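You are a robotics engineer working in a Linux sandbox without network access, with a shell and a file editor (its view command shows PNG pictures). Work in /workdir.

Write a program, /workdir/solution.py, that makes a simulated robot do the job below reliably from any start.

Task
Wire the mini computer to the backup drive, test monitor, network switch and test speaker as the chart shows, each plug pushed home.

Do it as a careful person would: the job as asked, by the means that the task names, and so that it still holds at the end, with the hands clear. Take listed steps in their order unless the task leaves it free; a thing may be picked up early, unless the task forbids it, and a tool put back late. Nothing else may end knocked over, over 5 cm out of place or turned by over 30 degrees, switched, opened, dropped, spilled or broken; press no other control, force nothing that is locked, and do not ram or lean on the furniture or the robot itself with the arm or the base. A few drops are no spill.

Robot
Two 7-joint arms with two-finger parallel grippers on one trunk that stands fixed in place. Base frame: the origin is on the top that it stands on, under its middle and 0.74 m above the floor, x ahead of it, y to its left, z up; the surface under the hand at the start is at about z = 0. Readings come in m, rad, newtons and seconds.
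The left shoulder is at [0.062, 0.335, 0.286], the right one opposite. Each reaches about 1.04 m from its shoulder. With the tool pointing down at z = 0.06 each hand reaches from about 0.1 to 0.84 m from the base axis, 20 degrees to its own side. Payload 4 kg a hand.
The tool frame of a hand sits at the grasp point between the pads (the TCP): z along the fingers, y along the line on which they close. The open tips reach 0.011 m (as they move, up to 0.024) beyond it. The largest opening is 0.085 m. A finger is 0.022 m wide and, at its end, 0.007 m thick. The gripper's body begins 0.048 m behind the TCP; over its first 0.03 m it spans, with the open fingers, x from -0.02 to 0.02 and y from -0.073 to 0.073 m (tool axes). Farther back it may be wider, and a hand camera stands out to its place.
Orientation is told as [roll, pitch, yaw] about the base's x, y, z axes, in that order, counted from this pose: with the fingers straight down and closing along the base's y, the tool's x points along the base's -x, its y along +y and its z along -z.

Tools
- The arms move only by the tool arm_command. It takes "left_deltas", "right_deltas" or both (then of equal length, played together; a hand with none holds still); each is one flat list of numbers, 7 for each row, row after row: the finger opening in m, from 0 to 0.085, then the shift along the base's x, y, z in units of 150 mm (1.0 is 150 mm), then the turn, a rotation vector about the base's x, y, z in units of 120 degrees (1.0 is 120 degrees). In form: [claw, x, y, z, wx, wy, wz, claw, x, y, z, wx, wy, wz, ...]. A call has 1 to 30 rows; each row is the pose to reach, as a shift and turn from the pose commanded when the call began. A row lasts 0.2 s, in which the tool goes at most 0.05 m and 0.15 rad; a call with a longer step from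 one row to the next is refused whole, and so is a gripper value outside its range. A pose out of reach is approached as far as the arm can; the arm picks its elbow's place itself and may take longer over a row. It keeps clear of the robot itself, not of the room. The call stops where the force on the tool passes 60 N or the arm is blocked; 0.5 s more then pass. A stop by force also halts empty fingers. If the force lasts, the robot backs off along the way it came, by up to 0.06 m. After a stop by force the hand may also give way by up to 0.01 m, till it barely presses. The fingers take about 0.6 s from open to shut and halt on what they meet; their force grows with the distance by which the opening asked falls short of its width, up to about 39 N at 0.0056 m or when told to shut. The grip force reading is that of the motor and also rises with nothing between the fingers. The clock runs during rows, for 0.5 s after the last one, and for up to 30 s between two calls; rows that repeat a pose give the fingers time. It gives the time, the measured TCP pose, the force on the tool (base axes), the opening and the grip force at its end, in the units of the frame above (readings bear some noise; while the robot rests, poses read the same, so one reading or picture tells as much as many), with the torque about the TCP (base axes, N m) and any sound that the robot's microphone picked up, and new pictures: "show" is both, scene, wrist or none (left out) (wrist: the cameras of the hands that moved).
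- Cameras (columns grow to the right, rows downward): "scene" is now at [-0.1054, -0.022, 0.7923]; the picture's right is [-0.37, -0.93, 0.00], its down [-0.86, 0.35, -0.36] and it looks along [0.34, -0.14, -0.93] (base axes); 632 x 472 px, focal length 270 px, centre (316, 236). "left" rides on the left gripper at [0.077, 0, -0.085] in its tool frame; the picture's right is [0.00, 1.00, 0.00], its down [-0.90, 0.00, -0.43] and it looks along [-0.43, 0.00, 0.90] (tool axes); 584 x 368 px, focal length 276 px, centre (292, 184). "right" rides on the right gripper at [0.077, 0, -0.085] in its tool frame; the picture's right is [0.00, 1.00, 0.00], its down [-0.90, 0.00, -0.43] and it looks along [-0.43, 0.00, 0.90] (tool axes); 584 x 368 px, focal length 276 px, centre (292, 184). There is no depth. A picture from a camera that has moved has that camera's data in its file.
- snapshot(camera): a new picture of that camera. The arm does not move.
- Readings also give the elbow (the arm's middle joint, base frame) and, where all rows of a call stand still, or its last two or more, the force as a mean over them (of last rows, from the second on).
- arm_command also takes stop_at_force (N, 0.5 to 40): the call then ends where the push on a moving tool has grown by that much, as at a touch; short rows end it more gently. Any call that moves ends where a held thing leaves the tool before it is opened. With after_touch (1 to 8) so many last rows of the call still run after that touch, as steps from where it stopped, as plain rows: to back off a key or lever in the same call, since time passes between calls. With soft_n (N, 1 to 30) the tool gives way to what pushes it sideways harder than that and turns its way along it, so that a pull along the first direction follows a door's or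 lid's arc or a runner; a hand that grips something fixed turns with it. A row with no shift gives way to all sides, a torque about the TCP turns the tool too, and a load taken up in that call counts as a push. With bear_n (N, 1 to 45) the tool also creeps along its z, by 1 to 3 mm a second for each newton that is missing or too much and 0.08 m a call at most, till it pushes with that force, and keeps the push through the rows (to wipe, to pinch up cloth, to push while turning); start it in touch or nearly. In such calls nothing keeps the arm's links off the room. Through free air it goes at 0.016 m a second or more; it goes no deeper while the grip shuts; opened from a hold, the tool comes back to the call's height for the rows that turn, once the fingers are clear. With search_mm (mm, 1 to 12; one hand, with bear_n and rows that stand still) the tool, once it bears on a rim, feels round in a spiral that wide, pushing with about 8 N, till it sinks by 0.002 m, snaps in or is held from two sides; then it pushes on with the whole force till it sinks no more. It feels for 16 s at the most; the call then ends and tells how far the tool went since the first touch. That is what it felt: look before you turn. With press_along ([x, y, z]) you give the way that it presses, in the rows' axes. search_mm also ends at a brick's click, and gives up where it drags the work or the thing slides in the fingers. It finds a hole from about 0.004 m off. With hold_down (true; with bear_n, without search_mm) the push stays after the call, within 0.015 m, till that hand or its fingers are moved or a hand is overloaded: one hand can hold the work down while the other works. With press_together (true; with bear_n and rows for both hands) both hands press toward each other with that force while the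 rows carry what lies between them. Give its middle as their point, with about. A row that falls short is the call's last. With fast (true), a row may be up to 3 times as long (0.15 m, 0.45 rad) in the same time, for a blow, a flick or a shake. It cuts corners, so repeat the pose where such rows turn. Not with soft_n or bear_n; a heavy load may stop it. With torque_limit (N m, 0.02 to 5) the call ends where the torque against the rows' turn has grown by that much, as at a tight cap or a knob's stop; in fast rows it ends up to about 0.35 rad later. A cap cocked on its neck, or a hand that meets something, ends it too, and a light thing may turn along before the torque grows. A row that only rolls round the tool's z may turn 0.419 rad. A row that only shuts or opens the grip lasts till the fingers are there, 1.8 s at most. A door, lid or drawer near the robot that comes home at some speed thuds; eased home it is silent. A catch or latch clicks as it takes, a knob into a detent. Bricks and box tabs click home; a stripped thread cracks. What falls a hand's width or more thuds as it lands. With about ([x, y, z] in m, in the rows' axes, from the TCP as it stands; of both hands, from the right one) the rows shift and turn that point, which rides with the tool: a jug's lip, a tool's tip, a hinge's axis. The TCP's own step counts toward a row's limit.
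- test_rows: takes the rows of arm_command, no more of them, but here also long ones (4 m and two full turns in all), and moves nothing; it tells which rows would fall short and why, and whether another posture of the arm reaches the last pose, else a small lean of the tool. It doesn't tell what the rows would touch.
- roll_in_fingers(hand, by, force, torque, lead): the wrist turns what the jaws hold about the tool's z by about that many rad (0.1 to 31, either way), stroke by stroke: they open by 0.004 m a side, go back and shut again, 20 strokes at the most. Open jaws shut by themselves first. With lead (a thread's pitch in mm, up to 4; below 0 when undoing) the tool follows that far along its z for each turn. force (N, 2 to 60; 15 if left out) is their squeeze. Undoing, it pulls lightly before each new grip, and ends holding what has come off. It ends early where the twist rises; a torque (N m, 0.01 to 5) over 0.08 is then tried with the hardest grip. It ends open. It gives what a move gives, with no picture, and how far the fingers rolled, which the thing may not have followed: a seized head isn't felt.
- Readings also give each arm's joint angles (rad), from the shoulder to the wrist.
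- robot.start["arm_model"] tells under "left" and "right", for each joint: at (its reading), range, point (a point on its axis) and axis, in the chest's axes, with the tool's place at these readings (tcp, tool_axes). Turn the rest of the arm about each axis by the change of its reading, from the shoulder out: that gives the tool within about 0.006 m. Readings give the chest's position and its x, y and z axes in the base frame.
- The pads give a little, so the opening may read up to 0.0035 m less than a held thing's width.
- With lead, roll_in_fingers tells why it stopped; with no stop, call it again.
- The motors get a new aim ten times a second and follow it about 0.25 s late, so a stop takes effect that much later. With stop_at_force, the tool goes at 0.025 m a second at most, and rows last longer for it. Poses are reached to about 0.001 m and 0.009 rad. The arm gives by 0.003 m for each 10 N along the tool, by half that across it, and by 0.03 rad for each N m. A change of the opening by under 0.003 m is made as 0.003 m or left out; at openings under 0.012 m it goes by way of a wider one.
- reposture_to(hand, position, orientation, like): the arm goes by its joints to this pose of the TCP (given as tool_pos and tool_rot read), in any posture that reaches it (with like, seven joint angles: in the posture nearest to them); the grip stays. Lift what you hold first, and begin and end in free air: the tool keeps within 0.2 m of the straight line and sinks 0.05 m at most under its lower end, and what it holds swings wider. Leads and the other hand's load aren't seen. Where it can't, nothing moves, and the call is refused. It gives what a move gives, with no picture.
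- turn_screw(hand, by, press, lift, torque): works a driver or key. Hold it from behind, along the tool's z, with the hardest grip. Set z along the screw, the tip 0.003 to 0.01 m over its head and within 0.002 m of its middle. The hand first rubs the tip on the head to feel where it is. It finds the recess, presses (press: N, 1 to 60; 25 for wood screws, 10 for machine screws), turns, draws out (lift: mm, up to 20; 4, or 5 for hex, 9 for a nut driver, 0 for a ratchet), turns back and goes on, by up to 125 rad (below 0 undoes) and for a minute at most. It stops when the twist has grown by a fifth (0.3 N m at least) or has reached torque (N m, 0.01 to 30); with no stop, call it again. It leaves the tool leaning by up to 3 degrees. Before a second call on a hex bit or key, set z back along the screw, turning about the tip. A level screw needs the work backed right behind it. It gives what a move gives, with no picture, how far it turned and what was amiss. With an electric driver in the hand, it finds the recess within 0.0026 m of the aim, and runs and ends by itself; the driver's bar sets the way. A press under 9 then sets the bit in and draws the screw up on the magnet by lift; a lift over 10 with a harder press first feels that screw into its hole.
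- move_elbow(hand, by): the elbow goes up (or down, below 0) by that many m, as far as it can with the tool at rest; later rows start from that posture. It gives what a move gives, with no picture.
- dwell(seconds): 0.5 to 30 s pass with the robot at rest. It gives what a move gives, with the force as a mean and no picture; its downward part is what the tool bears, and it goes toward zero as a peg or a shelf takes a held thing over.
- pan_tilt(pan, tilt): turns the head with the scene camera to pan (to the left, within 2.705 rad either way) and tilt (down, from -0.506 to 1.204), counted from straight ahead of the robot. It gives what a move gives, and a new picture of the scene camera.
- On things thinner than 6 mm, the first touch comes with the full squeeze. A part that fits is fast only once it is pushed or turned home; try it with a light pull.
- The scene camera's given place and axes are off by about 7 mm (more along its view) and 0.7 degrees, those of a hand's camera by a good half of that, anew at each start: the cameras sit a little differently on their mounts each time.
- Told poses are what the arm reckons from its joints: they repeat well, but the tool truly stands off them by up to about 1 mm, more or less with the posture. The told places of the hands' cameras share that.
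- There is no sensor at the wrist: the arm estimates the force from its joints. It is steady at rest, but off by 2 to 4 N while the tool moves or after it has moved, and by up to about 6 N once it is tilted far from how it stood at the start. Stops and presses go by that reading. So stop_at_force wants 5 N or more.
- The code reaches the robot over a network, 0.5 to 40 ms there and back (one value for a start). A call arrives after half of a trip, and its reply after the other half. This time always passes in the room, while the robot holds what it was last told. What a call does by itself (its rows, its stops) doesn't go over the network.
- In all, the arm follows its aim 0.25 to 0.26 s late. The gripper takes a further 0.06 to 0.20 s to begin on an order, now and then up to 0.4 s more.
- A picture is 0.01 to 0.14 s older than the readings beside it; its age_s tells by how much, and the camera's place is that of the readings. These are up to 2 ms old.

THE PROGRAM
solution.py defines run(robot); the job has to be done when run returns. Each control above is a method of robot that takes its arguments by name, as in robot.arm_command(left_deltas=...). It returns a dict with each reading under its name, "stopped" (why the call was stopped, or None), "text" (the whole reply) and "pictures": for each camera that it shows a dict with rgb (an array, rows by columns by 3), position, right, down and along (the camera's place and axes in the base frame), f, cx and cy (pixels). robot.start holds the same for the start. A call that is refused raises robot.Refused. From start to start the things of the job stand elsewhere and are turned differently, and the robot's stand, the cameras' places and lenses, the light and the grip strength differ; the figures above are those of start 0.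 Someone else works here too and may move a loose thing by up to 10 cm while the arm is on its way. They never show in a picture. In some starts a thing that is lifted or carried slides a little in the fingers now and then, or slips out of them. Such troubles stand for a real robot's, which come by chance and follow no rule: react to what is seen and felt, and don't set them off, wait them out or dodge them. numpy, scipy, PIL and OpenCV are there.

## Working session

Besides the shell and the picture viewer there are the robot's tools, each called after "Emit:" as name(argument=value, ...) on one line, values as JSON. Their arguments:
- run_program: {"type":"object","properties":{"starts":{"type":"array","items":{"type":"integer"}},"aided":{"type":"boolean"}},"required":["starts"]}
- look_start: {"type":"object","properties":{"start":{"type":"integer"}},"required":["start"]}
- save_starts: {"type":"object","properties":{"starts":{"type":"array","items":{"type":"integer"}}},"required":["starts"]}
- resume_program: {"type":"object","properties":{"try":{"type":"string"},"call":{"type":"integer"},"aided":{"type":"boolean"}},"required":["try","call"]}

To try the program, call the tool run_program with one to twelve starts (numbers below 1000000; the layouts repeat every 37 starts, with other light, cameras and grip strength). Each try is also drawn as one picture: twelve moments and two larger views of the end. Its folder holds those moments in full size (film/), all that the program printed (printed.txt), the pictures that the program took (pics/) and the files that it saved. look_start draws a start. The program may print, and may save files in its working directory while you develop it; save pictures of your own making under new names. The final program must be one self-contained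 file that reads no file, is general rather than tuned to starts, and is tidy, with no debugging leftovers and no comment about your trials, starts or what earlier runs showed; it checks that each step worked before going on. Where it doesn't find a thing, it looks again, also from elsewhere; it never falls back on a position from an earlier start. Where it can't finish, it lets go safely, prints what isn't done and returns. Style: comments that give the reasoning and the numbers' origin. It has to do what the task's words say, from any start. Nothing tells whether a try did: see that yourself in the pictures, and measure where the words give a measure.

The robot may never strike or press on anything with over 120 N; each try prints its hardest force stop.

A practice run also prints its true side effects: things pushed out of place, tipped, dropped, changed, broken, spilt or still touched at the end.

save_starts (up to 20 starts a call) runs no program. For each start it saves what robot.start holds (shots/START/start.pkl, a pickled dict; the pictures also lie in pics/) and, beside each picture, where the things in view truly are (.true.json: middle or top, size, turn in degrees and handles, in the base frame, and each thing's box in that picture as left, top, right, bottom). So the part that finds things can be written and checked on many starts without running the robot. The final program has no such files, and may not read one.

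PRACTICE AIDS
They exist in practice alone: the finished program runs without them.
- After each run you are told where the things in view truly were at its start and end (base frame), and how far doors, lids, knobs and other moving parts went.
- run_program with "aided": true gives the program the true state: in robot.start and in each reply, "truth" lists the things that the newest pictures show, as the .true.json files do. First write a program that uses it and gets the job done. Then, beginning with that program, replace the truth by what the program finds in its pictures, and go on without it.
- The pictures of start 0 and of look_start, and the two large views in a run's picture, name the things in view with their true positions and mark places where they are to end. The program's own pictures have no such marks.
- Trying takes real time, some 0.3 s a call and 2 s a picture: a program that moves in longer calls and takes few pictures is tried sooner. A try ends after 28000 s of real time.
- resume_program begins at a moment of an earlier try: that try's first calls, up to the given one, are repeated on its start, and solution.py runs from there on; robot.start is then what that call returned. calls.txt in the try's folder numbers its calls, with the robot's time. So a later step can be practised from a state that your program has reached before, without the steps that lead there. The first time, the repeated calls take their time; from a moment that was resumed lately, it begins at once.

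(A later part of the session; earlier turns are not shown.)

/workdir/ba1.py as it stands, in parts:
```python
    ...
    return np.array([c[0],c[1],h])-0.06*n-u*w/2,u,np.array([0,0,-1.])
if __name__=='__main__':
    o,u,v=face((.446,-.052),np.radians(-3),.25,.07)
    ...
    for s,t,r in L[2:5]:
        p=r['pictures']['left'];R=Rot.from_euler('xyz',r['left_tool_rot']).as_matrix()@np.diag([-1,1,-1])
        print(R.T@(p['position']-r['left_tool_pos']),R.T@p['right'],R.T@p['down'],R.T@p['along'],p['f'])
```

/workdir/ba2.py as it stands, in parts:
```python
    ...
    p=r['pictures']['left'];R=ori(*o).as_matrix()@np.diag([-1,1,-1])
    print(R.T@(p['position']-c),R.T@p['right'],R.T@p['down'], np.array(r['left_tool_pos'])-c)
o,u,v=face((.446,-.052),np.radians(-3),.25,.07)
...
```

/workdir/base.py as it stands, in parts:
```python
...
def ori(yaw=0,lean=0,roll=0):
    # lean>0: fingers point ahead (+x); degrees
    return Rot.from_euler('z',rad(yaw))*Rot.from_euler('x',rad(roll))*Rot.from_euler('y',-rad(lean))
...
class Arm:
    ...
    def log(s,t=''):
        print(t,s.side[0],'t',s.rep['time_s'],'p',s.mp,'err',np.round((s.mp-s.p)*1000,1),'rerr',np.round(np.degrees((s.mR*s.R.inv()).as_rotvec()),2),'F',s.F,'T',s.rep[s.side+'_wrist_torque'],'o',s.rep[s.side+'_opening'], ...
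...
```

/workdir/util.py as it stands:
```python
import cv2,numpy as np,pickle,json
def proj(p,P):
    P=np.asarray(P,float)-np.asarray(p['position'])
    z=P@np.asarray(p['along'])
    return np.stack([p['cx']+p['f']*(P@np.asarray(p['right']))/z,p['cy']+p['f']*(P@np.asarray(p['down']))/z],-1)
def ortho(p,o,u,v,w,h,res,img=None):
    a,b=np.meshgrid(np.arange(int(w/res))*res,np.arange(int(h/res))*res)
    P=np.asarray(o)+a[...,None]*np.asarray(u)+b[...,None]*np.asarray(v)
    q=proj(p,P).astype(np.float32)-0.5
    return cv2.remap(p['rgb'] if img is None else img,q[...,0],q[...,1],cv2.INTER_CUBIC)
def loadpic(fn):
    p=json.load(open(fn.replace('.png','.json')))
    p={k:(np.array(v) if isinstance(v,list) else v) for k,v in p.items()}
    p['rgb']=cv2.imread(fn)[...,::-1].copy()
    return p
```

Emit:
run_program(starts=[0,1,2], aided=true)

```text
start 0: the program ran to its end; ended at 78 s after 40 calls; force stops 0; side effects: none; picture: runs/004_start0/film.png
truly, at the start (base frame, m): white usb lead middle [0.235, 0.106, 0.003]; white plug middle [0.256, 0.016, 0.006], turned -127.0 degrees; white plug middle [0.328, 0.112, 0.006], turned -127.0 degrees; red video lead middle [0.185, 0.13, 0.003]; red plug middle [0.314, -0.01, 0.006], turned -83.0 degrees; red plug middle [0.273, 0.3, 0.006], turned -83.0 degrees; yellow network lead middle [0.201, -0.213, 0.003]; yellow plug middle [0.285, -0.155, 0.007], turned -99.0 degrees; yellow plug middle [0.264, -0.293, 0.007], turned -99.0 degrees; green audio lead middle [0.2, -0.273, 0.003]; green plug middle [0.29, -0.092, 0.006], turned -83.0 degrees; green plug middle [0.332, -0.426, 0.006], turned -83.0 degrees; test speaker middle [0.447, -0.402, 0.075], turned -101.0 degrees; backup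 drive middle [0.454, 0.125, 0.055], turned -94.0 degrees; network switch middle [0.428, -0.254, 0.031], turned -91.0 degrees; mini computer middle [0.446, -0.052, 0.032], turned -93.0 degrees
truly, at the end (base frame, m): white usb lead middle [0.235, 0.106, 0.003]; white plug middle [0.256, 0.016, 0.006], turned -127.0 degrees; white plug middle [0.328, 0.112, 0.006], turned -127.0 degrees; red video lead middle [0.185, 0.13, 0.003]; red plug middle [0.314, -0.01, 0.006], turned -83.0 degrees; red plug middle [0.273, 0.3, 0.006], turned -83.0 degrees; yellow network lead middle [0.201, -0.213, 0.003]; yellow plug middle [0.285, -0.155, 0.007], turned -99.0 degrees; yellow plug middle [0.264, -0.293, 0.007], turned -99.0 degrees; green audio lead middle [0.2, -0.273, 0.003]; green plug middle [0.29, -0.092, 0.006], turned -83.0 degrees; green plug middle [0.332, -0.426, 0.006], turned -83.0 degrees; mini computer middle [0.446, -0.052, 0.032], turned -93.0 degrees; backup drive middle [0.454, 0.125, 0.055], turned -94.0 degrees; test monitor middle [0.433, 0.296, 0.101], turned -84.0 degrees; network switch middle [0.428, -0.254, 0.031], turned -91.0 degrees
-0.3   1.96  0.7   0.72  1.63] elb [ 0.18 -0.19  0.66]
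 r t 58.3 p [ 0.3277 -0.0063  0.127 ] err [-0.6 -0.1 -0.3] rerr [-0.03 -0.14 -0.13] F [1.2 0.7 1.5] T [-0.05, 0.23, 0.04] o 0.0852 0.1 q [1.41 0.47 0.11 2.35 1.64 0.57 0.31] elb [ 0.1  -0.14  0.66]
 r t 60.2 p [ 0.3259 -0.0226  0.1515] err [ 0.2 -0.2  0.2] rerr [-0.03  0.05 -0.01] F [0.8 0.9 0. ] T [-0.16, 0.13, -0.15] o 0.0852 0.0 q [ 0.96  0.49 -0.24  1.88  0.6   0.98  1.25] elb [ 0.18 -0.17  0.66]
 r t 62.7 p [0.3476 0.012  0.1906] err [-0.4  0.4  0.1] rerr [ 0.06 -0.08 -0.12] F [ 0.9 -0.3  0.2] T [0.06, 0.05, 0.18] o 0.0852 0.0 q [ 1.02  0.23 -0.05  2.34  1.76  0.31  0.75] elb [ 0.11 -0.25  0.7 ]
 r t 64.3 p [ 0.3342 -0.0342  0.1003] err [-0.2  0.3  0. ] rerr [0.1  0.25 0.17] F [2.2 1.3 0.7] T [-0.23, 0.24, -0.03] o 0.0852 0.1 q [ 1.12  0.55 -0.16  2.17  1.13  0.71  1.13] elb [ 0.16 -0.14  0.65]
 r t 65.6 p [0.3488 0.0034 0.1022] err [0.4 0.3 0.1] rerr [ 0.05 -0.09  0.06] F [ 2.7 -0.8  0.6] T [-0.06, 0.09, -0.07] o 0.0852 0.0 q [ 1.25  0.62 -0.08  2.1   1.23  0.78  0.8 ] elb [ 0.14 -0.1   0.63]
 r t 67.3 p [ 0.3524 -0.0451  0.1696] err [ 0.1 -0.   0.2] rerr [ 0.02 -0.24  0.11] F [ 0.9  0.7 -0.7] T [-0.06, 0.03, 0.02] o 0.0852 0.0 q [ 0.74  0.28 -0.36  2.22  1.01  0.56  1.65] elb [ 0.15 -0.26  0.69]
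 r t 69.2 p [ 0.3518 -0.0132  0.1971] err [-0.3 -0.   0. ] rerr [-0.06 -0.03 -0.03] F [ 1.9 -1.2 -1.2] T [0.05, 0.02, 0.02] o 0.0852 0.1 q [ 0.94  0.47 -0.32  1.79  0.7   1.13  1.29] elb [ 0.18 -0.18  0.66]
 r t 70.7 p [ 0.3257 -0.0127  0.1934] err [ 0.3 -0.2  0.2] rerr [ 0.1  -0.05  0.17] F [2.  0.5 0.6] T [-0.04, 0.29, 0.11] o 0.0852 0.2 q [ 1.02  0.29 -0.32  2.2   1.11  0.76  1.05] elb [ 0.13 -0.23  0.69]
 r t 72.3 p [0.3284 0.0172 0.1284] err [ 0.4  0.2 -0.4] rerr [-0.1  -0.13 -0.03] F [2.2 0.1 1.5] T [-0.12, 0.17, 0.15] o 0.0852 0.1 q [ 1.34  0.62 -0.13  2.08  1.22  0.95  0.37] elb [ 0.12 -0.09  0.63]
 r t 73.8 p [0.3344 0.0561 0.1178] err [-0.3 -0.5 -0. ] rerr [0.11 0.25 0.02] F [ 0.2 -0.4  0.3] T [-0.01, -0.08, 0.06] o 0.0852 0.1 q [ 1.02  0.76 -0.46  1.68  0.93  1.2   1.16] elb [ 0.22 -0.09  0.59]
 r t 75.1 p [ 0.3555 -0.0582  0.1201] err [ 0.2 -0.2  0.2] rerr [0.06 0.05 0.27] F [ 1.2  0.4 -0.3] T [-0.02, 0.06, 0.01] o 0.0852 0.0 q [ 0.74  0.47 -0.46  2.24  1.27  0.71  1.17] elb [ 0.2  -0.21  0.66]
 r t 76.7 p [0.3408 0.0371 0.1581] err [0.5 0.4 0.6] rerr [-0.17  0.   -0.12] F [ 0.6 -0.9  0.1] T [0.1, 0.15, -0.02] o 0.0852 0.1 q [ 0.41  0.43 -0.7   2.12  0.98  0.41  1.67] elb [ 0.22 -0.27  0.67]

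start 1: the program ran to its end; ended at 93 s after 40 calls; force stops 0; side effects: none; picture: runs/004_start1/film.png
truly, at the start (base frame, m): white usb lead middle [0.239, 0.162, 0.003]; white plug middle [0.299, 0.092, 0.006], turned -99.0 degrees; white plug middle [0.318, 0.21, 0.006], turned -99.0 degrees; red video lead middle [0.206, 0.121, 0.003]; red plug middle [0.338, -0.016, 0.006], turned -81.0 degrees; red plug middle [0.287, 0.293, 0.006], turned -81.0 degrees; yellow network lead middle [0.272, -0.205, 0.003]; yellow plug middle [0.357, -0.147, 0.007], turned -99.0 degrees; yellow plug middle [0.336, -0.285, 0.007], turned -99.0 degrees; green audio lead middle [0.173, -0.185, 0.003]; green plug middle [0.241, 0.005, 0.006], turned -76.0 degrees; green plug middle [0.322, -0.321, 0.006], turned -76.0 degrees; test speaker middle [0.444, -0.377, 0.075], turned -98.0 degrees; network switch middle [0.458, -0.213, 0.031], turned -90.0 degrees; backup drive middle [0.439, 0.177, 0.055], turned -94.0 degrees; test monitor middle [0.458, 0.334, 0.101], turned -90.0 degrees
truly, at the end (base frame, m): white usb lead middle [0.239, 0.162, 0.003]; white plug middle [0.299, 0.092, 0.006], turned -99.0 degrees; white plug middle [0.318, 0.21, 0.006], turned -99.0 degrees; red video lead middle [0.206, 0.121, 0.003]; red plug middle [0.338, -0.016, 0.006], turned -81.0 degrees; red plug middle [0.287, 0.293, 0.006], turned -81.0 degrees; yellow network lead middle [0.272, -0.205, 0.003]; yellow plug middle [0.357, -0.147, 0.007], turned -99.0 degrees; yellow plug middle [0.336, -0.285, 0.007], turned -99.0 degrees; green audio lead middle [0.173, -0.185, 0.003]; green plug middle [0.241, 0.005, 0.006], turned -76.0 degrees; green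 plug middle [0.322, -0.321, 0.006], turned -76.0 degrees; mini computer middle [0.443, -0.003, 0.032], turned -88.0 degrees; backup drive middle [0.439, 0.177, 0.055], turned -94.0 degrees; network switch middle [0.458, -0.213, 0.031], turned -90.0 degrees; test monitor middle [0.458, 0.334, 0.101], turned -90.0 degrees
.47 -0.3   1.96  0.7   0.72  1.63] elb [ 0.18 -0.18  0.66]
 r t 73.3 p [ 0.3286 -0.0059  0.1275] err [0.3 0.3 0.2] rerr [0.02 0.15 0.3 ] F [ 0.9 -0.5  0.2] T [0.26, 0.3, -0.02] o 0.0853 0.1 q [1.4  0.47 0.11 2.35 1.65 0.57 0.32] elb [ 0.1  -0.14  0.66]
 r t 75.3 p [ 0.3259 -0.0221  0.1512] err [ 0.2  0.3 -0.1] rerr [-0.03  0.05  0.21] F [-1.1  1.4  1.3] T [-0.22, -0.02, 0.07] o 0.0853 0.1 q [ 0.97  0.49 -0.23  1.88  0.59  0.97  1.26] elb [ 0.18 -0.17  0.66]
 r t 77.8 p [0.3485 0.0117 0.1904] err [ 0.5  0.1 -0.1] rerr [ 0.12  0.05 -0.1 ] F [-0.2  0.2  1.1] T [-0.19, 0.19, -0.18] o 0.0853 0.0 q [ 1.02  0.23 -0.04  2.34  1.76  0.3   0.76] elb [ 0.11 -0.25  0.7 ]
 r t 79.4 p [ 0.3341 -0.0344  0.0998] err [-0.3  0.1 -0.5] rerr [-0.09 -0.16  0.23] F [0.7 0.1 2.1] T [0.22, 0.4, -0.1] o 0.0853 0.0 q [ 1.13  0.55 -0.15  2.17  1.14  0.72  1.12] elb [ 0.16 -0.13  0.65]
 r t 80.5 p [0.3486 0.0037 0.1022] err [0.2 0.6 0.1] rerr [-0.06  0.07  0.16] F [ 0.8 -1.2  1.7] T [0.24, 0.29, -0.01] o 0.0853 0.0 q [ 1.25  0.62 -0.08  2.1   1.23  0.77  0.81] elb [ 0.14 -0.1   0.63]
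 r t 82.2 p [ 0.3522 -0.0443  0.1697] err [-0.1  0.8  0.3] rerr [0.03 0.09 0.24] F [ 0.1 -1.3  0.9] T [0.33, 0.15, 0.27] o 0.0853 0.0 q [ 0.72  0.28 -0.37  2.22  1.    0.55  1.67] elb [ 0.15 -0.26  0.69]
 r t 84.1 p [ 0.3517 -0.0134  0.1973] err [-0.4 -0.2  0.2] rerr [0.22 0.04 0.16] F [ 2.2 -0.4  0.2] T [0.27, 0.44, -0.1] o 0.0853 0.1 q [ 0.93  0.47 -0.33  1.79  0.7   1.12  1.29] elb [ 0.18 -0.18  0.66]
 r t 85.7 p [ 0.3254 -0.0125  0.1936] err [-0.   0.   0.4] rerr [-0.09 -0.01  0.16] F [ 1.9 -0.8  1.5] T [0.12, 0.6, 0.13] o 0.0853 0.1 q [ 1.02  0.29 -0.33  2.19  1.11  0.76  1.05] elb [ 0.13 -0.23  0.69]
 r t 87.2 p [0.3279 0.0168 0.1284] err [-0.1 -0.2 -0.4] rerr [-0.18 -0.22 -0.07] F [-0.4 -0.9  1.9] T [0.19, 0.41, 0.11] o 0.0853 0.1 q [ 1.34  0.62 -0.14  2.08  1.22  0.96  0.37] elb [ 0.12 -0.09  0.63]
 r t 88.8 p [0.3344 0.0561 0.1175] err [-0.3 -0.5 -0.3] rerr [0.12 0.13 0.14] F [-0.4 -0.6  3.3] T [0.39, 0.3, 0.13] o 0.0853 0.1 q [ 1.02  0.76 -0.46  1.68  0.93  1.21  1.16] elb [ 0.22 -0.09  0.59]
 r t 90.1 p [ 0.355  -0.058   0.1198] err [-0.3 -0.  -0.1] rerr [ 0.26 -0.07 -0.05] F [0.7 0.8 1. ] T [-0.02, 0.3, -0.01] o 0.0853 0.0 q [ 0.74  0.47 -0.46  2.24  1.28  0.72  1.14] elb [ 0.2  -0.21  0.66]
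 r t 91.6 p [0.3403 0.0371 0.1574] err [ 0.   0.4 -0.1] rerr [-0.18 -0.12  0.03] F [ 1.8 -0.5  0.2] T [0.09, 0.25, 0.19] o 0.0853 0.1 q [ 0.41  0.43 -0.7   2.12  0.99  0.42  1.66] elb [ 0.22 -0.27  0.67]

start 2: the program ran to its end; ended at 92 s after 40 calls; force stops 0; side effects: none; picture: runs/004_start2/film.png
truly, at the start (base frame, m): white usb lead middle [0.233, 0.102, 0.005]; white plug middle [0.327, 0.088, 0.006], turned -59.0 degrees; white plug middle [0.26, 0.19, 0.006], turned -58.0 degrees; red video lead middle [0.226, 0.106, 0.004]; red plug middle [0.327, -0.055, 0.006], turned -92.0 degrees; red plug middle [0.342, 0.258, 0.006], turned -92.0 degrees; yellow network lead middle [0.193, -0.143, 0.003]; yellow plug middle [0.264, -0.069, 0.007], turned -86.0 degrees; yellow plug middle [0.272, -0.209, 0.007], turned -86.0 degrees; green audio lead middle [0.181, -0.179, 0.003]; green plug middle [0.307, -0.02, 0.006], turned -95.0 degrees; green plug middle [0.278, -0.356, 0.006], turned -95.0 degrees; network switch middle [0.441, -0.211, 0.031], turned -86.0 degrees; test speaker middle [0.449, -0.356, 0.075], turned -84.0 degrees; backup drive middle [0.457, 0.18, 0.055], turned -93.0 degrees; mini computer middle [0.458, -0.001, 0.032], turned -90.0 degrees
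truly, at the end (base frame, m): white usb lead middle [0.233, 0.102, 0.005]; white plug middle [0.327, 0.088, 0.006], turned -59.0 degrees; white plug middle [0.26, 0.19, 0.006], turned -58.0 degrees; red video lead middle [0.226, 0.106, 0.004]; red plug middle [0.327, -0.055, 0.006], turned -92.0 degrees; red plug middle [0.342, 0.258, 0.006], turned -92.0 degrees; yellow network lead middle [0.193, -0.143, 0.003]; yellow plug middle [0.264, -0.069, 0.007], turned -86.0 degrees; yellow plug middle [0.272, -0.209, 0.007], turned -86.0 degrees; green audio lead middle [0.181, -0.179, 0.003]; green plug middle [0.307, -0.02, 0.006], turned -95.0 degrees; green plug middle [0.278, -0.356, 0.006], turned -95.0 degrees; mini computer middle [0.458, -0.001, 0.032], turned -90.0 degrees; network switch middle [0.441, -0.211, 0.031], turned -86.0 degrees; backup drive middle [0.457, 0.18, 0.055], turned -93.0 degrees; test monitor middle [0.458, 0.334, 0.101], turned -90.0 degrees
.3   1.96  0.7   0.72  1.63] elb [ 0.18 -0.18  0.66]
 r t 72.8 p [ 0.3278 -0.0061  0.1274] err [-0.5  0.1  0.1] rerr [-0.12 -0.02 -0.04] F [1.1 0.3 0.6] T [-0.15, -0.01, 0.08] o 0.0852 0.0 q [1.41 0.47 0.11 2.35 1.63 0.57 0.32] elb [ 0.1  -0.14  0.66]
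 r t 74.7 p [ 0.326  -0.0219  0.1514] err [0.3 0.5 0.1] rerr [ 0.18 -0.01 -0.05] F [ 0.5 -0.5 -0.8] T [0.06, -0.08, -0.13] o 0.0852 0.0 q [ 0.97  0.48 -0.23  1.88  0.59  0.97  1.25] elb [ 0.17 -0.17  0.66]
 r t 77.2 p [0.348  0.0121 0.1904] err [ 0.   0.5 -0.1] rerr [0.09 0.16 0.07] F [1.2 1.  0.7] T [-0.25, 0.04, 0.02] o 0.0852 0.0 q [ 1.02  0.23 -0.04  2.34  1.77  0.3   0.75] elb [ 0.11 -0.25  0.7 ]
 r t 78.8 p [ 0.3343 -0.0345  0.1001] err [-0.1 -0.  -0.2] rerr [-0.01 -0.08  0.  ] F [ 1.2 -0.7  0.4] T [0.13, 0.15, 0.01] o 0.0852 0.1 q [ 1.13  0.55 -0.15  2.17  1.13  0.72  1.12] elb [ 0.16 -0.14  0.65]
 r t 79.9 p [0.3485 0.004  0.1027] err [0.1 0.9 0.6] rerr [ 0.05 -0.09 -0.17] F [ 1.7 -0.3 -0.2] T [0.09, 0.0, 0.06] o 0.0852 0.0 q [ 1.25  0.62 -0.08  2.1   1.23  0.78  0.8 ] elb [ 0.14 -0.1   0.63]
 r t 81.6 p [ 0.3522 -0.0451  0.1691] err [-0.1 -0.  -0.3] rerr [-0.07  0.17  0.1 ] F [1.3 0.1 0.8] T [-0.06, 0.12, 0.02] o 0.0852 0.0 q [ 0.73  0.28 -0.36  2.22  1.    0.56  1.67] elb [ 0.15 -0.26  0.69]
 r t 83.5 p [ 0.3519 -0.0126  0.197 ] err [-0.2  0.6 -0.1] rerr [-0.18 -0.12  0.09] F [ 1.2 -0.4  1.1] T [0.13, 0.22, -0.09] o 0.0852 0.1 q [ 0.94  0.47 -0.32  1.79  0.7   1.13  1.29] elb [ 0.18 -0.18  0.66]
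 r t 85.0 p [ 0.3252 -0.0126  0.1935] err [-0.2 -0.1  0.3] rerr [-0.18 -0.02 -0.03] F [ 1.  -0.9  0.5] T [0.04, 0.1, 0.04] o 0.0852 0.0 q [ 1.02  0.29 -0.32  2.19  1.11  0.76  1.05] elb [ 0.13 -0.23  0.69]
 r t 86.6 p [0.328  0.0171 0.1287] err [ 0.   0.1 -0.1] rerr [-0.04 -0.09  0.12] F [ 1.4 -0.1  1.2] T [0.02, 0.14, -0.01] o 0.0852 0.2 q [ 1.34  0.62 -0.13  2.08  1.22  0.95  0.37] elb [ 0.12 -0.09  0.63]
 r t 88.1 p [0.335  0.0566 0.1174] err [ 0.3  0.  -0.4] rerr [ 0.12  0.07 -0.15] F [ 1.7 -0.4 -0.5] T [0.09, 0.2, -0.13] o 0.0852 0.0 q [ 1.02  0.76 -0.46  1.68  0.93  1.21  1.16] elb [ 0.22 -0.09  0.59]
 r t 89.6 p [ 0.3548 -0.058   0.1198] err [-0.5 -0.  -0.1] rerr [ 0.06  0.05 -0.13] F [ 2.4 -0.1 -0.1] T [0.0, 0.34, -0.1] o 0.0852 0.1 q [ 0.74  0.47 -0.46  2.24  1.27  0.72  1.16] elb [ 0.2  -0.21  0.66]
 r t 91.1 p [0.3399 0.0379 0.1573] err [-0.4  1.2 -0.2] rerr [-0.01 -0.12  0.09] F [1.8 0.5 1.1] T [-0.03, 0.29, 0.08] o 0.0852 0.0 q [ 0.41  0.42 -0.7   2.12  1.    0.41  1.66] elb [ 0.22 -0.27  0.67]
```

```bash
cd /workdir
cat > ba3.py <<'E'
from util import *
import sys
from scipy.optimize import least_squares
from scipy.sparse import lil_matrix
from scipy.spatial.transform import Rotation as Rot
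np.set_printoptions(precision=3,suppress=True,linewidth=200)
def run(fn,side):
    L=pickle.load(open(fn,'rb'))
    pics=[r['pictures'][side] for s,t,r in L if s==side and t=='cal']
    G=[cv2.cvtColor(p['rgb'],cv2.COLOR_RGB2GRAY) for p in pics]
    Gf=[cv2.GaussianBlur(g.astype(np.float32),(0,0),.7) for g in G]
    Rs=np.array([Rot.from_matrix(np.array([p['right'],p['down'],p['along']]).T).as_matrix() for p in pics]);Ps=np.array([p['position'] for p in pics])
    med=np.max(G,0);mask=(cv2.erode((med>60).astype(np.uint8),np.ones((15,15)))*255)
    sift=cv2.SIFT_create(contrastThreshold=0.015);KD=[sift.detectAndCompute(g,mask) for g in G]
    def rays(i,uv):
        d=np.c_[(uv-[292,184])/275.7,np.ones(len(uv))]@Rs[i].T;return d/np.linalg.norm(d,axis=1)[:,None]
    M=[]
    bf=cv2.BFMatcher()
    for i in range(len(G)):
        for j in range(i):
            m=[a for a,b in bf.knnMatch(KD[i][1],KD[j][1],2) if a.distance<.7*b.distance]
            if not m:continue
            a=np.array([KD[i][0][x.queryIdx].pt for x in m])+.25;b=np.array([KD[j][0][x.trainIdx].pt for x in m])+.25
            sz=np.array([KD[i][0][x.queryIdx].size for x in m])
            t=Ps[j]-Ps[i];n=np.cross(rays(i,a),t);n/=np.linalg.norm(n,axis=1)[:,None]
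            ok=(abs((n*rays(j,b)).sum(1))<.04)&(sz<8)
            M+=[(i,j,*u,*v) for u,v in zip(a[ok],b[ok])]
    M=np.array(M);I=M[:,0].astype(int);J=M[:,1].astype(int);n=len(G)
    def f(x,free):
        d=x[11:].reshape(n,6)
        R=Rs@Rot.from_rotvec(x[3:6]+d[:,3:]).as_matrix();P=Ps+Rs@x[:3]+d[:,:3]
        def ray(i,uv):
            z=(uv-[292+x[9]*1000,184+x[10]*1000])/275.7/(1+x[6]);r2=(z**2).sum(1)[:,None];z=z*(1-x[7]*r2-x[8]*r2**2)
            return np.einsum('nij,nj->ni',R[i],np.c_[z,np.ones(len(z))])
        a=ray(I,M[:,2:4]);b=ray(J,M[:,4:6]);t=P[J]-P[I]
        na=np.cross(t,a);nb=np.cross(t,b)
        e=(na*b).sum(1)/np.sqrt((np.einsum('nij,ni->nj',R[J],na)[:,:2]**2).sum(1)+(np.einsum('nij,ni->nj',R[I],nb)[:,:2]**2).sum(1))*275.7
        return np.r_[e/.3,(d[:,:3]/.0002).ravel(),(d[:,3:]/.0006).ravel(),x[6:11]*(1-np.array(free))*1e5]
    x=np.zeros(11+6*n)
    for free in ([0,0,0,0,0],[0,1,0,0,0],[1,1,0,0,0],[1,1,1,1,1]):
        for fs in (3,1):
            s=least_squares(f,x,args=(free,),x_scale=.001,loss='soft_l1',f_scale=fs,max_nfev=25);x=s.x
        d=x[11:].reshape(n,6)
        print(fn[5:15],side,len(M),'cost %.0f'%s.cost,'med %.3f'%(np.median(abs(s.fun[:len(M)]))*.3),x[:3]*1000,np.degrees(x[3:6]),x[6:9],x[9:11]*1000,'d',d[:,:3].std()*1000,np.degrees(d[:,3:].std()))
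for k in (0,1,2):
    for side in('left','right'):run(f'runs/004_start{k}/log.pkl',side)
E
time python3 ba3.py
```

```text
004_start0 left 10938 cost 23077 med 0.184 [-5.373 -0.499 -4.058] [ 0.087 -0.123  0.028] [0. 0. 0.] [ 0.002 -0.002] d 0.3269441510201253 0.0647498024721766
004_start0 left 10938 cost 23048 med 0.184 [-5.256 -0.306 -3.811] [ 0.121 -0.143  0.03 ] [ 0.     0.002 -0.   ] [ 0.    -0.005] d 0.3197194520279614 0.07156850290468972
004_start0 left 10938 cost 22874 med 0.189 [-5.359 -0.017 -4.535] [ 0.09  -0.174  0.096] [ 0.013  0.008 -0.   ] [-0.002  0.002] d 0.33193442255011874 0.13802896837261122
004_start0 left 10938 cost 22861 med 0.189 [-5.632  0.235 -4.907] [ 0.012 -0.203  0.08 ] [ 0.015  0.011 -0.002] [-0.292  0.588] d 0.3436764766720526 0.13965548886652274
004_start0 right 11246 cost 19514 med 0.155 [ 0.994 -1.769  0.319] [-0.026 -0.365  0.14 ] [0. 0. 0.] [-0.001  0.003] d 0.22436721777578075 0.03690447336515662
004_start0 right 11246 cost 19497 med 0.156 [ 0.934 -1.663  0.548] [-0.009 -0.367  0.116] [0.    0.002 0.   ] [-0.001  0.002] d 0.22557326633820038 0.04016240083801415
004_start0 right 11246 cost 19278 med 0.162 [ 1.024 -1.549 -0.503] [-0.181 -0.419  0.1  ] [0.017 0.009 0.   ] [-0.001  0.009] d 0.2378874433254432 0.12697258534362107
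004_start0 right 11246 cost 19222 med 0.162 [ 0.91  -0.989 -1.334] [-0.415 -0.387  0.082] [0.02  0.007 0.001] [-0.102  1.61 ] d 0.23862508510559358 0.11908998839370515
004_start1 left 9225 cost 21101 med 0.158 [ 0.969 -0.944  2.013] [ 0.163  0.157 -0.49 ] [ 0. -0. -0.] [-0.003 -0.002] d 0.4072062135518989 0.06928078377972681
004_start1 left 9225 cost 21101 med 0.157 [ 0.957 -0.963  1.991] [ 0.159  0.159 -0.491] [ 0. -0. -0.] [-0.003 -0.002] d 0.4086454155968142 0.06975162598711818
004_start1 left 9225 cost 20901 med 0.173 [ 0.945 -0.395  1.11 ] [ 0.074  0.075 -0.315] [ 0.015  0.006 -0.   ] [-0.004  0.005] d 0.4009493937039023 0.09997210334357151
004_start1 left 9225 cost 20861 med 0.175 [0.457 0.291 0.138] [-0.098  0.049 -0.347] [ 0.018  0.009 -0.002] [-0.506  1.21 ] d 0.43033279803007757 0.09626984947784598
004_start1 right 10346 cost 22215 med 0.177 [-3.668  1.551 -7.779] [ 0.029 -0.152  0.308] [0. 0. 0.] [ 0.003 -0.107] d 0.34316262452845187 0.06955124179969162
004_start1 right 10346 cost 22179 med 0.177 [-3.693  1.612 -7.393] [ 0.076 -0.171  0.306] [ 0.     0.003 -0.   ] [ 0.002 -0.375] d 0.3478294271853749 0.08349065445437147
004_start1 right 10346 cost 21963 med 0.184 [-3.69   2.034 -8.542] [-0.112 -0.231  0.301] [ 0.018  0.01  -0.   ] [ 0.002 -0.011] d 0.37036048388897497 0.16882496130980276
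004_start1 right 10346 cost 21889 med 0.181 [-3.59   1.312 -7.577] [ 0.195 -0.239  0.313] [ 0.015  0.011 -0.001] [ 0.236 -1.972] d 0.3836853423580285 0.17201693941237375
004_start2 left 6198 cost 12796 med 0.134 [-1.509  0.252  1.611] [ 0.039 -0.396 -0.29 ] [0. 0. 0.] [0.    0.003] d 0.25651193129723604 0.0517110943990602
004_start2 left 6198 cost 12795 med 0.134 [-1.49   0.307  1.658] [ 0.047 -0.397 -0.29 ] [ 0.     0.001 -0.   ] [-0.     0.003] d 0.2549263082530965 0.05060188396379582
004_start2 left 6198 cost 12720 med 0.143 [-1.53   0.264  1.054] [ 0.034 -0.386 -0.296] [0.009 0.004 0.   ] [-0.001  0.007] d 0.28235265887566 0.06738308127513418
004_start2 left 6198 cost 12665 med 0.147 [-1.971  1.325 -0.176] [-0.263 -0.359 -0.34 ] [ 0.013  0.006 -0.002] [-0.064  2.003] d 0.3289033274552126 0.06490577754108953
004_start2 right 6428 cost 14749 med 0.150 [-3.519  0.931 -0.747] [ 0.114 -0.521 -0.142] [0. 0. 0.] [ 0.005 -0.   ] d 0.30010637445799826 0.058763356649354156
004_start2 right 6428 cost 14741 med 0.150 [-3.532  1.069 -0.602] [ 0.129 -0.529 -0.146] [ 0.     0.002 -0.   ] [ 0.004 -0.   ] d 0.30784003096511137 0.06125109983996282
004_start2 right 6428 cost 14561 med 0.160 [-3.457  1.239 -2.55 ] [-0.121 -0.596 -0.194] [0.02 0.01 0.  ] [0.003 0.002] d 0.3778221383667424 0.1576110340442885
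004_start2 right 6428 cost 14545 med 0.161 [-3.053  1.678 -2.662] [-0.178 -0.509 -0.179] [0.02 0.01 0.  ] [0.749 0.568] d 0.367021715453078 0.14963211846765392
real	2m41.316s
user	4m9.752s
sys	0m0.720s
```

```bash
cd /workdir
python3 -c "
import cv2,numpy as np,pickle
L=pickle.load(open('runs/003_start0/log.pkl','rb'))
g=lambda i:(255*(L[i][2]['pictures']['left']['rgb'][::-1,::-1,::-1]/255.)**.6).astype(np.uint8)
ims=[g(i)[:190,100:500] for i in (18,19,20,21,17,16)]
ims=[cv2.resize(i,None,fx=2.3,fy=2.3,interpolation=cv2.INTER_CUBIC) for i in ims]
cv2.imwrite('v/a.png',np.vstack([np.hstack(ims[i:i+2]) for i in (0,2,4)]))"
```

```text
(no output)
```

View /workdir/v/a.png

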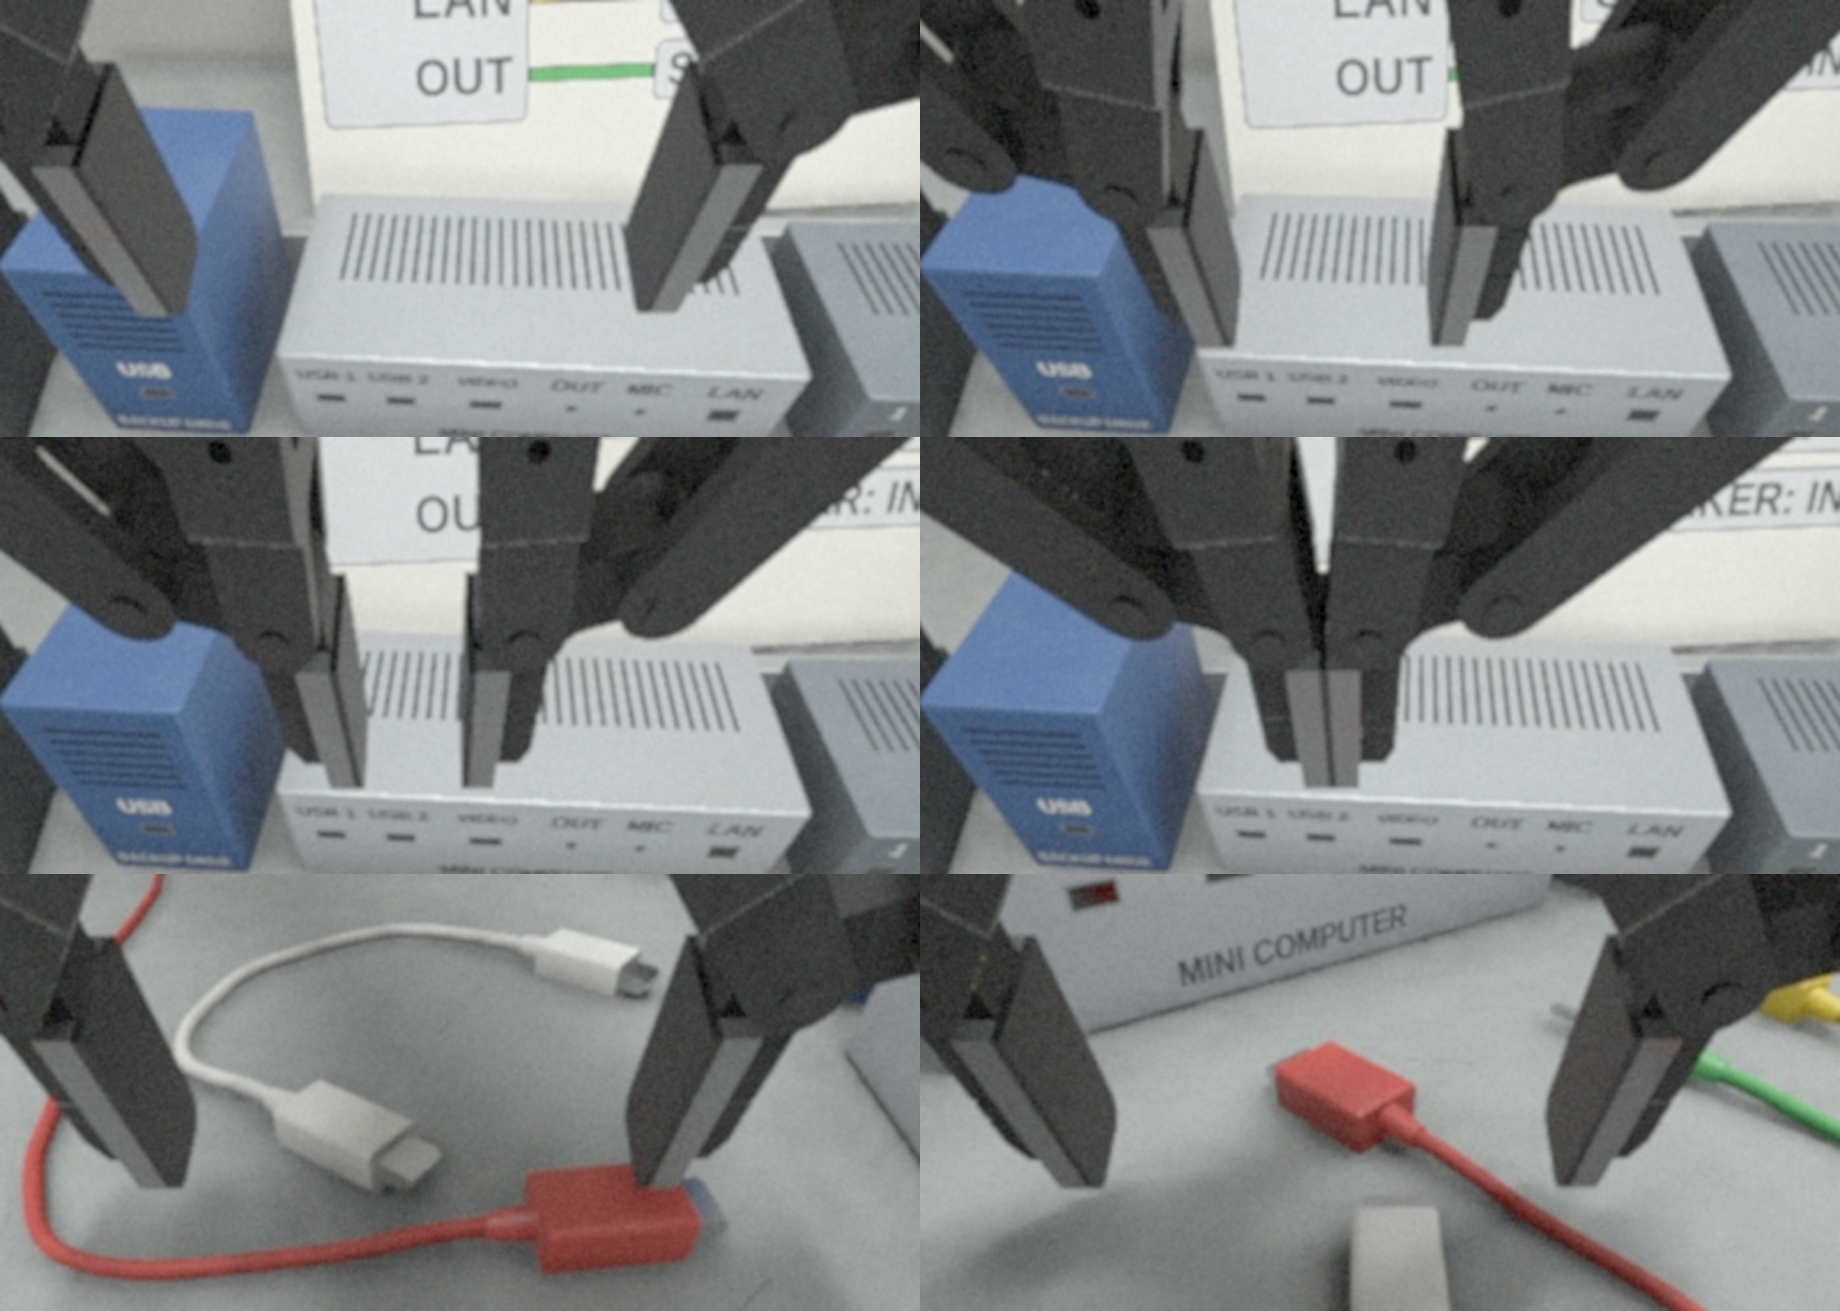

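```bash
cd /workdir; cat > fing.py <<'E'
from util import *
from scipy.optimize import least_squares
from scipy.ndimage import map_coordinates
from scipy.spatial.transform import Rotation as Rot
np.set_printoptions(precision=3,suppress=True,linewidth=200)
BA={(0,'left'):[-5.37,-.50,-4.06,.087,-.123,.028],(0,'right'):[.99,-1.77,.32,-.026,-.365,.14],(1,'left'):[.97,-.94,2.01,.163,.157,-.49],(1,'right'):[-3.67,1.55,-7.78,.029,-.152,.308],(2,'left'):[-1.51,.25,1.61,.039,-.396,-.29],(2,'right'):[-3.52,.93,-.75,.114,-.521,-.142]}
def told(L,side):
    P=[];R=[]
    for s,t,r in L:
        if s==side and t=='cal':
            p=r['pictures'][side];T=Rot.from_euler('xyz',r[side+'_tool_rot']).as_matrix()@np.diag([-1,1,-1])
            P.append(T.T@(p['position']-r[side+'_tool_pos']));R.append(T.T@np.array([p['right'],p['down'],p['along']]).T)
    return np.mean(P,0),Rot.from_matrix(R).mean().as_matrix()
def pr(X,P,R,c):
    R2=R@Rot.from_rotvec(c[3:6]).as_matrix();Y=(X-P-R@c[:3])@R2
    return Y[...,:2]/Y[...,2:]*275.7+[292,184]
def edges(hw=.011,hy=.0426,zt=.011):
    A=[];D=[];N=[]
    for s in(1,-1):
        for a,b,n,k in (((-hw,hy,zt-.033),(-hw,hy,zt-.003),(-1,-1,0),16),((-hw+.003,hy,zt),(hw-.003,hy,zt),(0,-1,0),12),((hw,hy+.0012,zt),(hw,hy+.0052,zt),(0,0,1),5)):
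            a=np.array(a)*[1,s,1];b=np.array(b)*[1,s,1]
            for t in np.linspace(0,1,k):A.append(a+(b-a)*t);D.append((b-a)/np.linalg.norm(b-a));N.append(np.array(n)*[1,s,1])
    return np.array(A),np.array(D),np.array(N,float)
def samp(g,q):return map_coordinates(g,[q[...,1]-.5,q[...,0]-.5],order=1,mode='nearest')
if __name__=='__main__':
  out=[];data=[]
  for k in (0,1,2):
    L=pickle.load(open(f'runs/004_start{k}/log.pkl','rb'))
    for side in('left','right'):
        P,R=told(L,side);c=np.array(BA[k,side])*np.r_[[.001]*3,[np.pi/180]*3]
        g=np.mean([r['pictures'][side]['rgb'].mean(2) for s,t,r in L if s==side and t=='cal'],0)
        A,D,N=edges()
        c0=c.copy()
        for rng in (8,4,3):
            q=pr(A,P,R,c);d=pr(A+D*.001,P,R,c)-q;n=np.c_[d[:,1],-d[:,0]];n/=np.linalg.norm(n,axis=1)[:,None];n*=np.sign(((pr(A+N*.001,P,R,c)-q)*n).sum(1))[:,None]
            ts=np.arange(-rng,rng+.01,.1);Q=q[:,None]+ts[None,:,None]*n[:,None]
            gr=samp(g,Q+.7*n[:,None])-samp(g,Q-.7*n[:,None]);w=np.clip(gr-.6*gr.max(1)[:,None],0,None);e=q+n*((w*ts).sum(1)/w.sum(1))[:,None]
            s=least_squares(lambda x:((pr(A,P,R,np.r_[x,c0[3:]])-e)*n).sum(1),c[:3],x_scale=.001,loss='soft_l1',f_scale=.3);c=np.r_[s.x,c0[3:]]
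        s2=least_squares(lambda x:np.r_[((pr(A,P,R,x)-e)*n).sum(1)/.3,x[3:]/.005],c,x_scale=.001,loss='soft_l1')
        print(k,side,P*1000,'eul',np.degrees(Rot.from_matrix(R).as_euler('xyz')),'BA',c0[:3]*1000,'fit-BA',(c-c0)[:3]*1000,'res',[round(x.mean(),2) for x in np.split(s.fun,[16,28,33,49,61])],'rot',np.degrees(s2.x[3:]),np.degrees(c0[3:]))
        im=cv2.resize(np.clip(g*1.5,0,255).astype(np.uint8),None,fx=3,fy=3,interpolation=cv2.INTER_CUBIC);im=cv2.cvtColor(im,cv2.COLOR_GRAY2BGR)
        for u in pr(A,P,R,c):cv2.circle(im,tuple(int(v) for v in u*3),1,(0,0,255),-1)
        out.append(im[650:,400:1350])
  cv2.imwrite('v/a.png',np.vstack([np.hstack(out[i:i+2]) for i in (0,)]))
E
python3 fing.py
```

```text
0 left [ 76.347   0.676 -84.3  ] eul [-25.391   0.099  90.039] BA [-5.37 -0.5  -4.06] fit-BA [-1.156  0.353  0.066] res [np.float64(0.3), np.float64(-0.5), np.float64(2.87), np.float64(0.14), np.float64(-0.13), np.float64(2.9)] rot [ 2.127 -0.218  0.225] [ 0.087 -0.123  0.028]
0 right [ 76.621  -0.381 -84.539] eul [-25.395   0.103  90.031] BA [ 0.99 -1.77  0.32] fit-BA [0.668 0.13  0.461] res [np.float64(0.12), np.float64(-0.15), np.float64(0.48), np.float64(0.08), np.float64(-0.05), np.float64(3.43)] rot [ 0.231 -0.671  0.417] [-0.026 -0.365  0.14 ]
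1 left [ 77.813  -0.447 -85.149] eul [-25.491  -0.048  90.021] BA [ 0.97 -0.94  2.01] fit-BA [0.407 0.796 2.209] res [np.float64(0.24), np.float64(-0.4), np.float64(3.05), np.float64(0.12), np.float64(-0.09), np.float64(1.67)] rot [ 0.903  0.282 -0.485] [ 0.163  0.157 -0.49 ]
1 right [ 76.761   0.575 -84.767] eul [-25.473  -0.037  90.02 ] BA [-3.67  1.55 -7.78] fit-BA [-0.504  0.45  -0.729] res [np.float64(0.31), np.float64(-0.45), np.float64(2.83), np.float64(0.15), np.float64(-0.13), np.float64(2.84)] rot [ 2.464 -0.007  0.374] [ 0.029 -0.152  0.308]
2 left [ 76.269   0.988 -84.11 ] eul [-25.571   0.059  90.006] BA [-1.51  0.25  1.61] fit-BA [-0.822  0.906  0.203] res [np.float64(-0.01), np.float64(0.03), np.float64(-0.7), np.float64(-0.05), np.float64(0.09), np.float64(0.39)] rot [-0.134 -0.483 -0.162] [ 0.039 -0.396 -0.29 ]/workdir/fing.py:37: RuntimeWarning: invalid value encountered in divide
  gr=samp(g,Q+.7*n[:,None])-samp(g,Q-.7*n[:,None]);w=np.clip(gr-.6*gr.max(1)[:,None],0,None);e=q+n*((w*ts).sum(1)/w.sum(1))[:,None]
Traceback (most recent call last):
  File "/workdir/fing.py", line 38, in <module>
    s=least_squares(lambda x:((pr(A,P,R,np.r_[x,c0[3:]])-e)*n).sum(1),c[:3],x_scale=.001,loss='soft_l1',f_scale=.3);c=np.r_[s.x,c0[3:]]
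ValueError: Residuals are not finite in the initial point.
```

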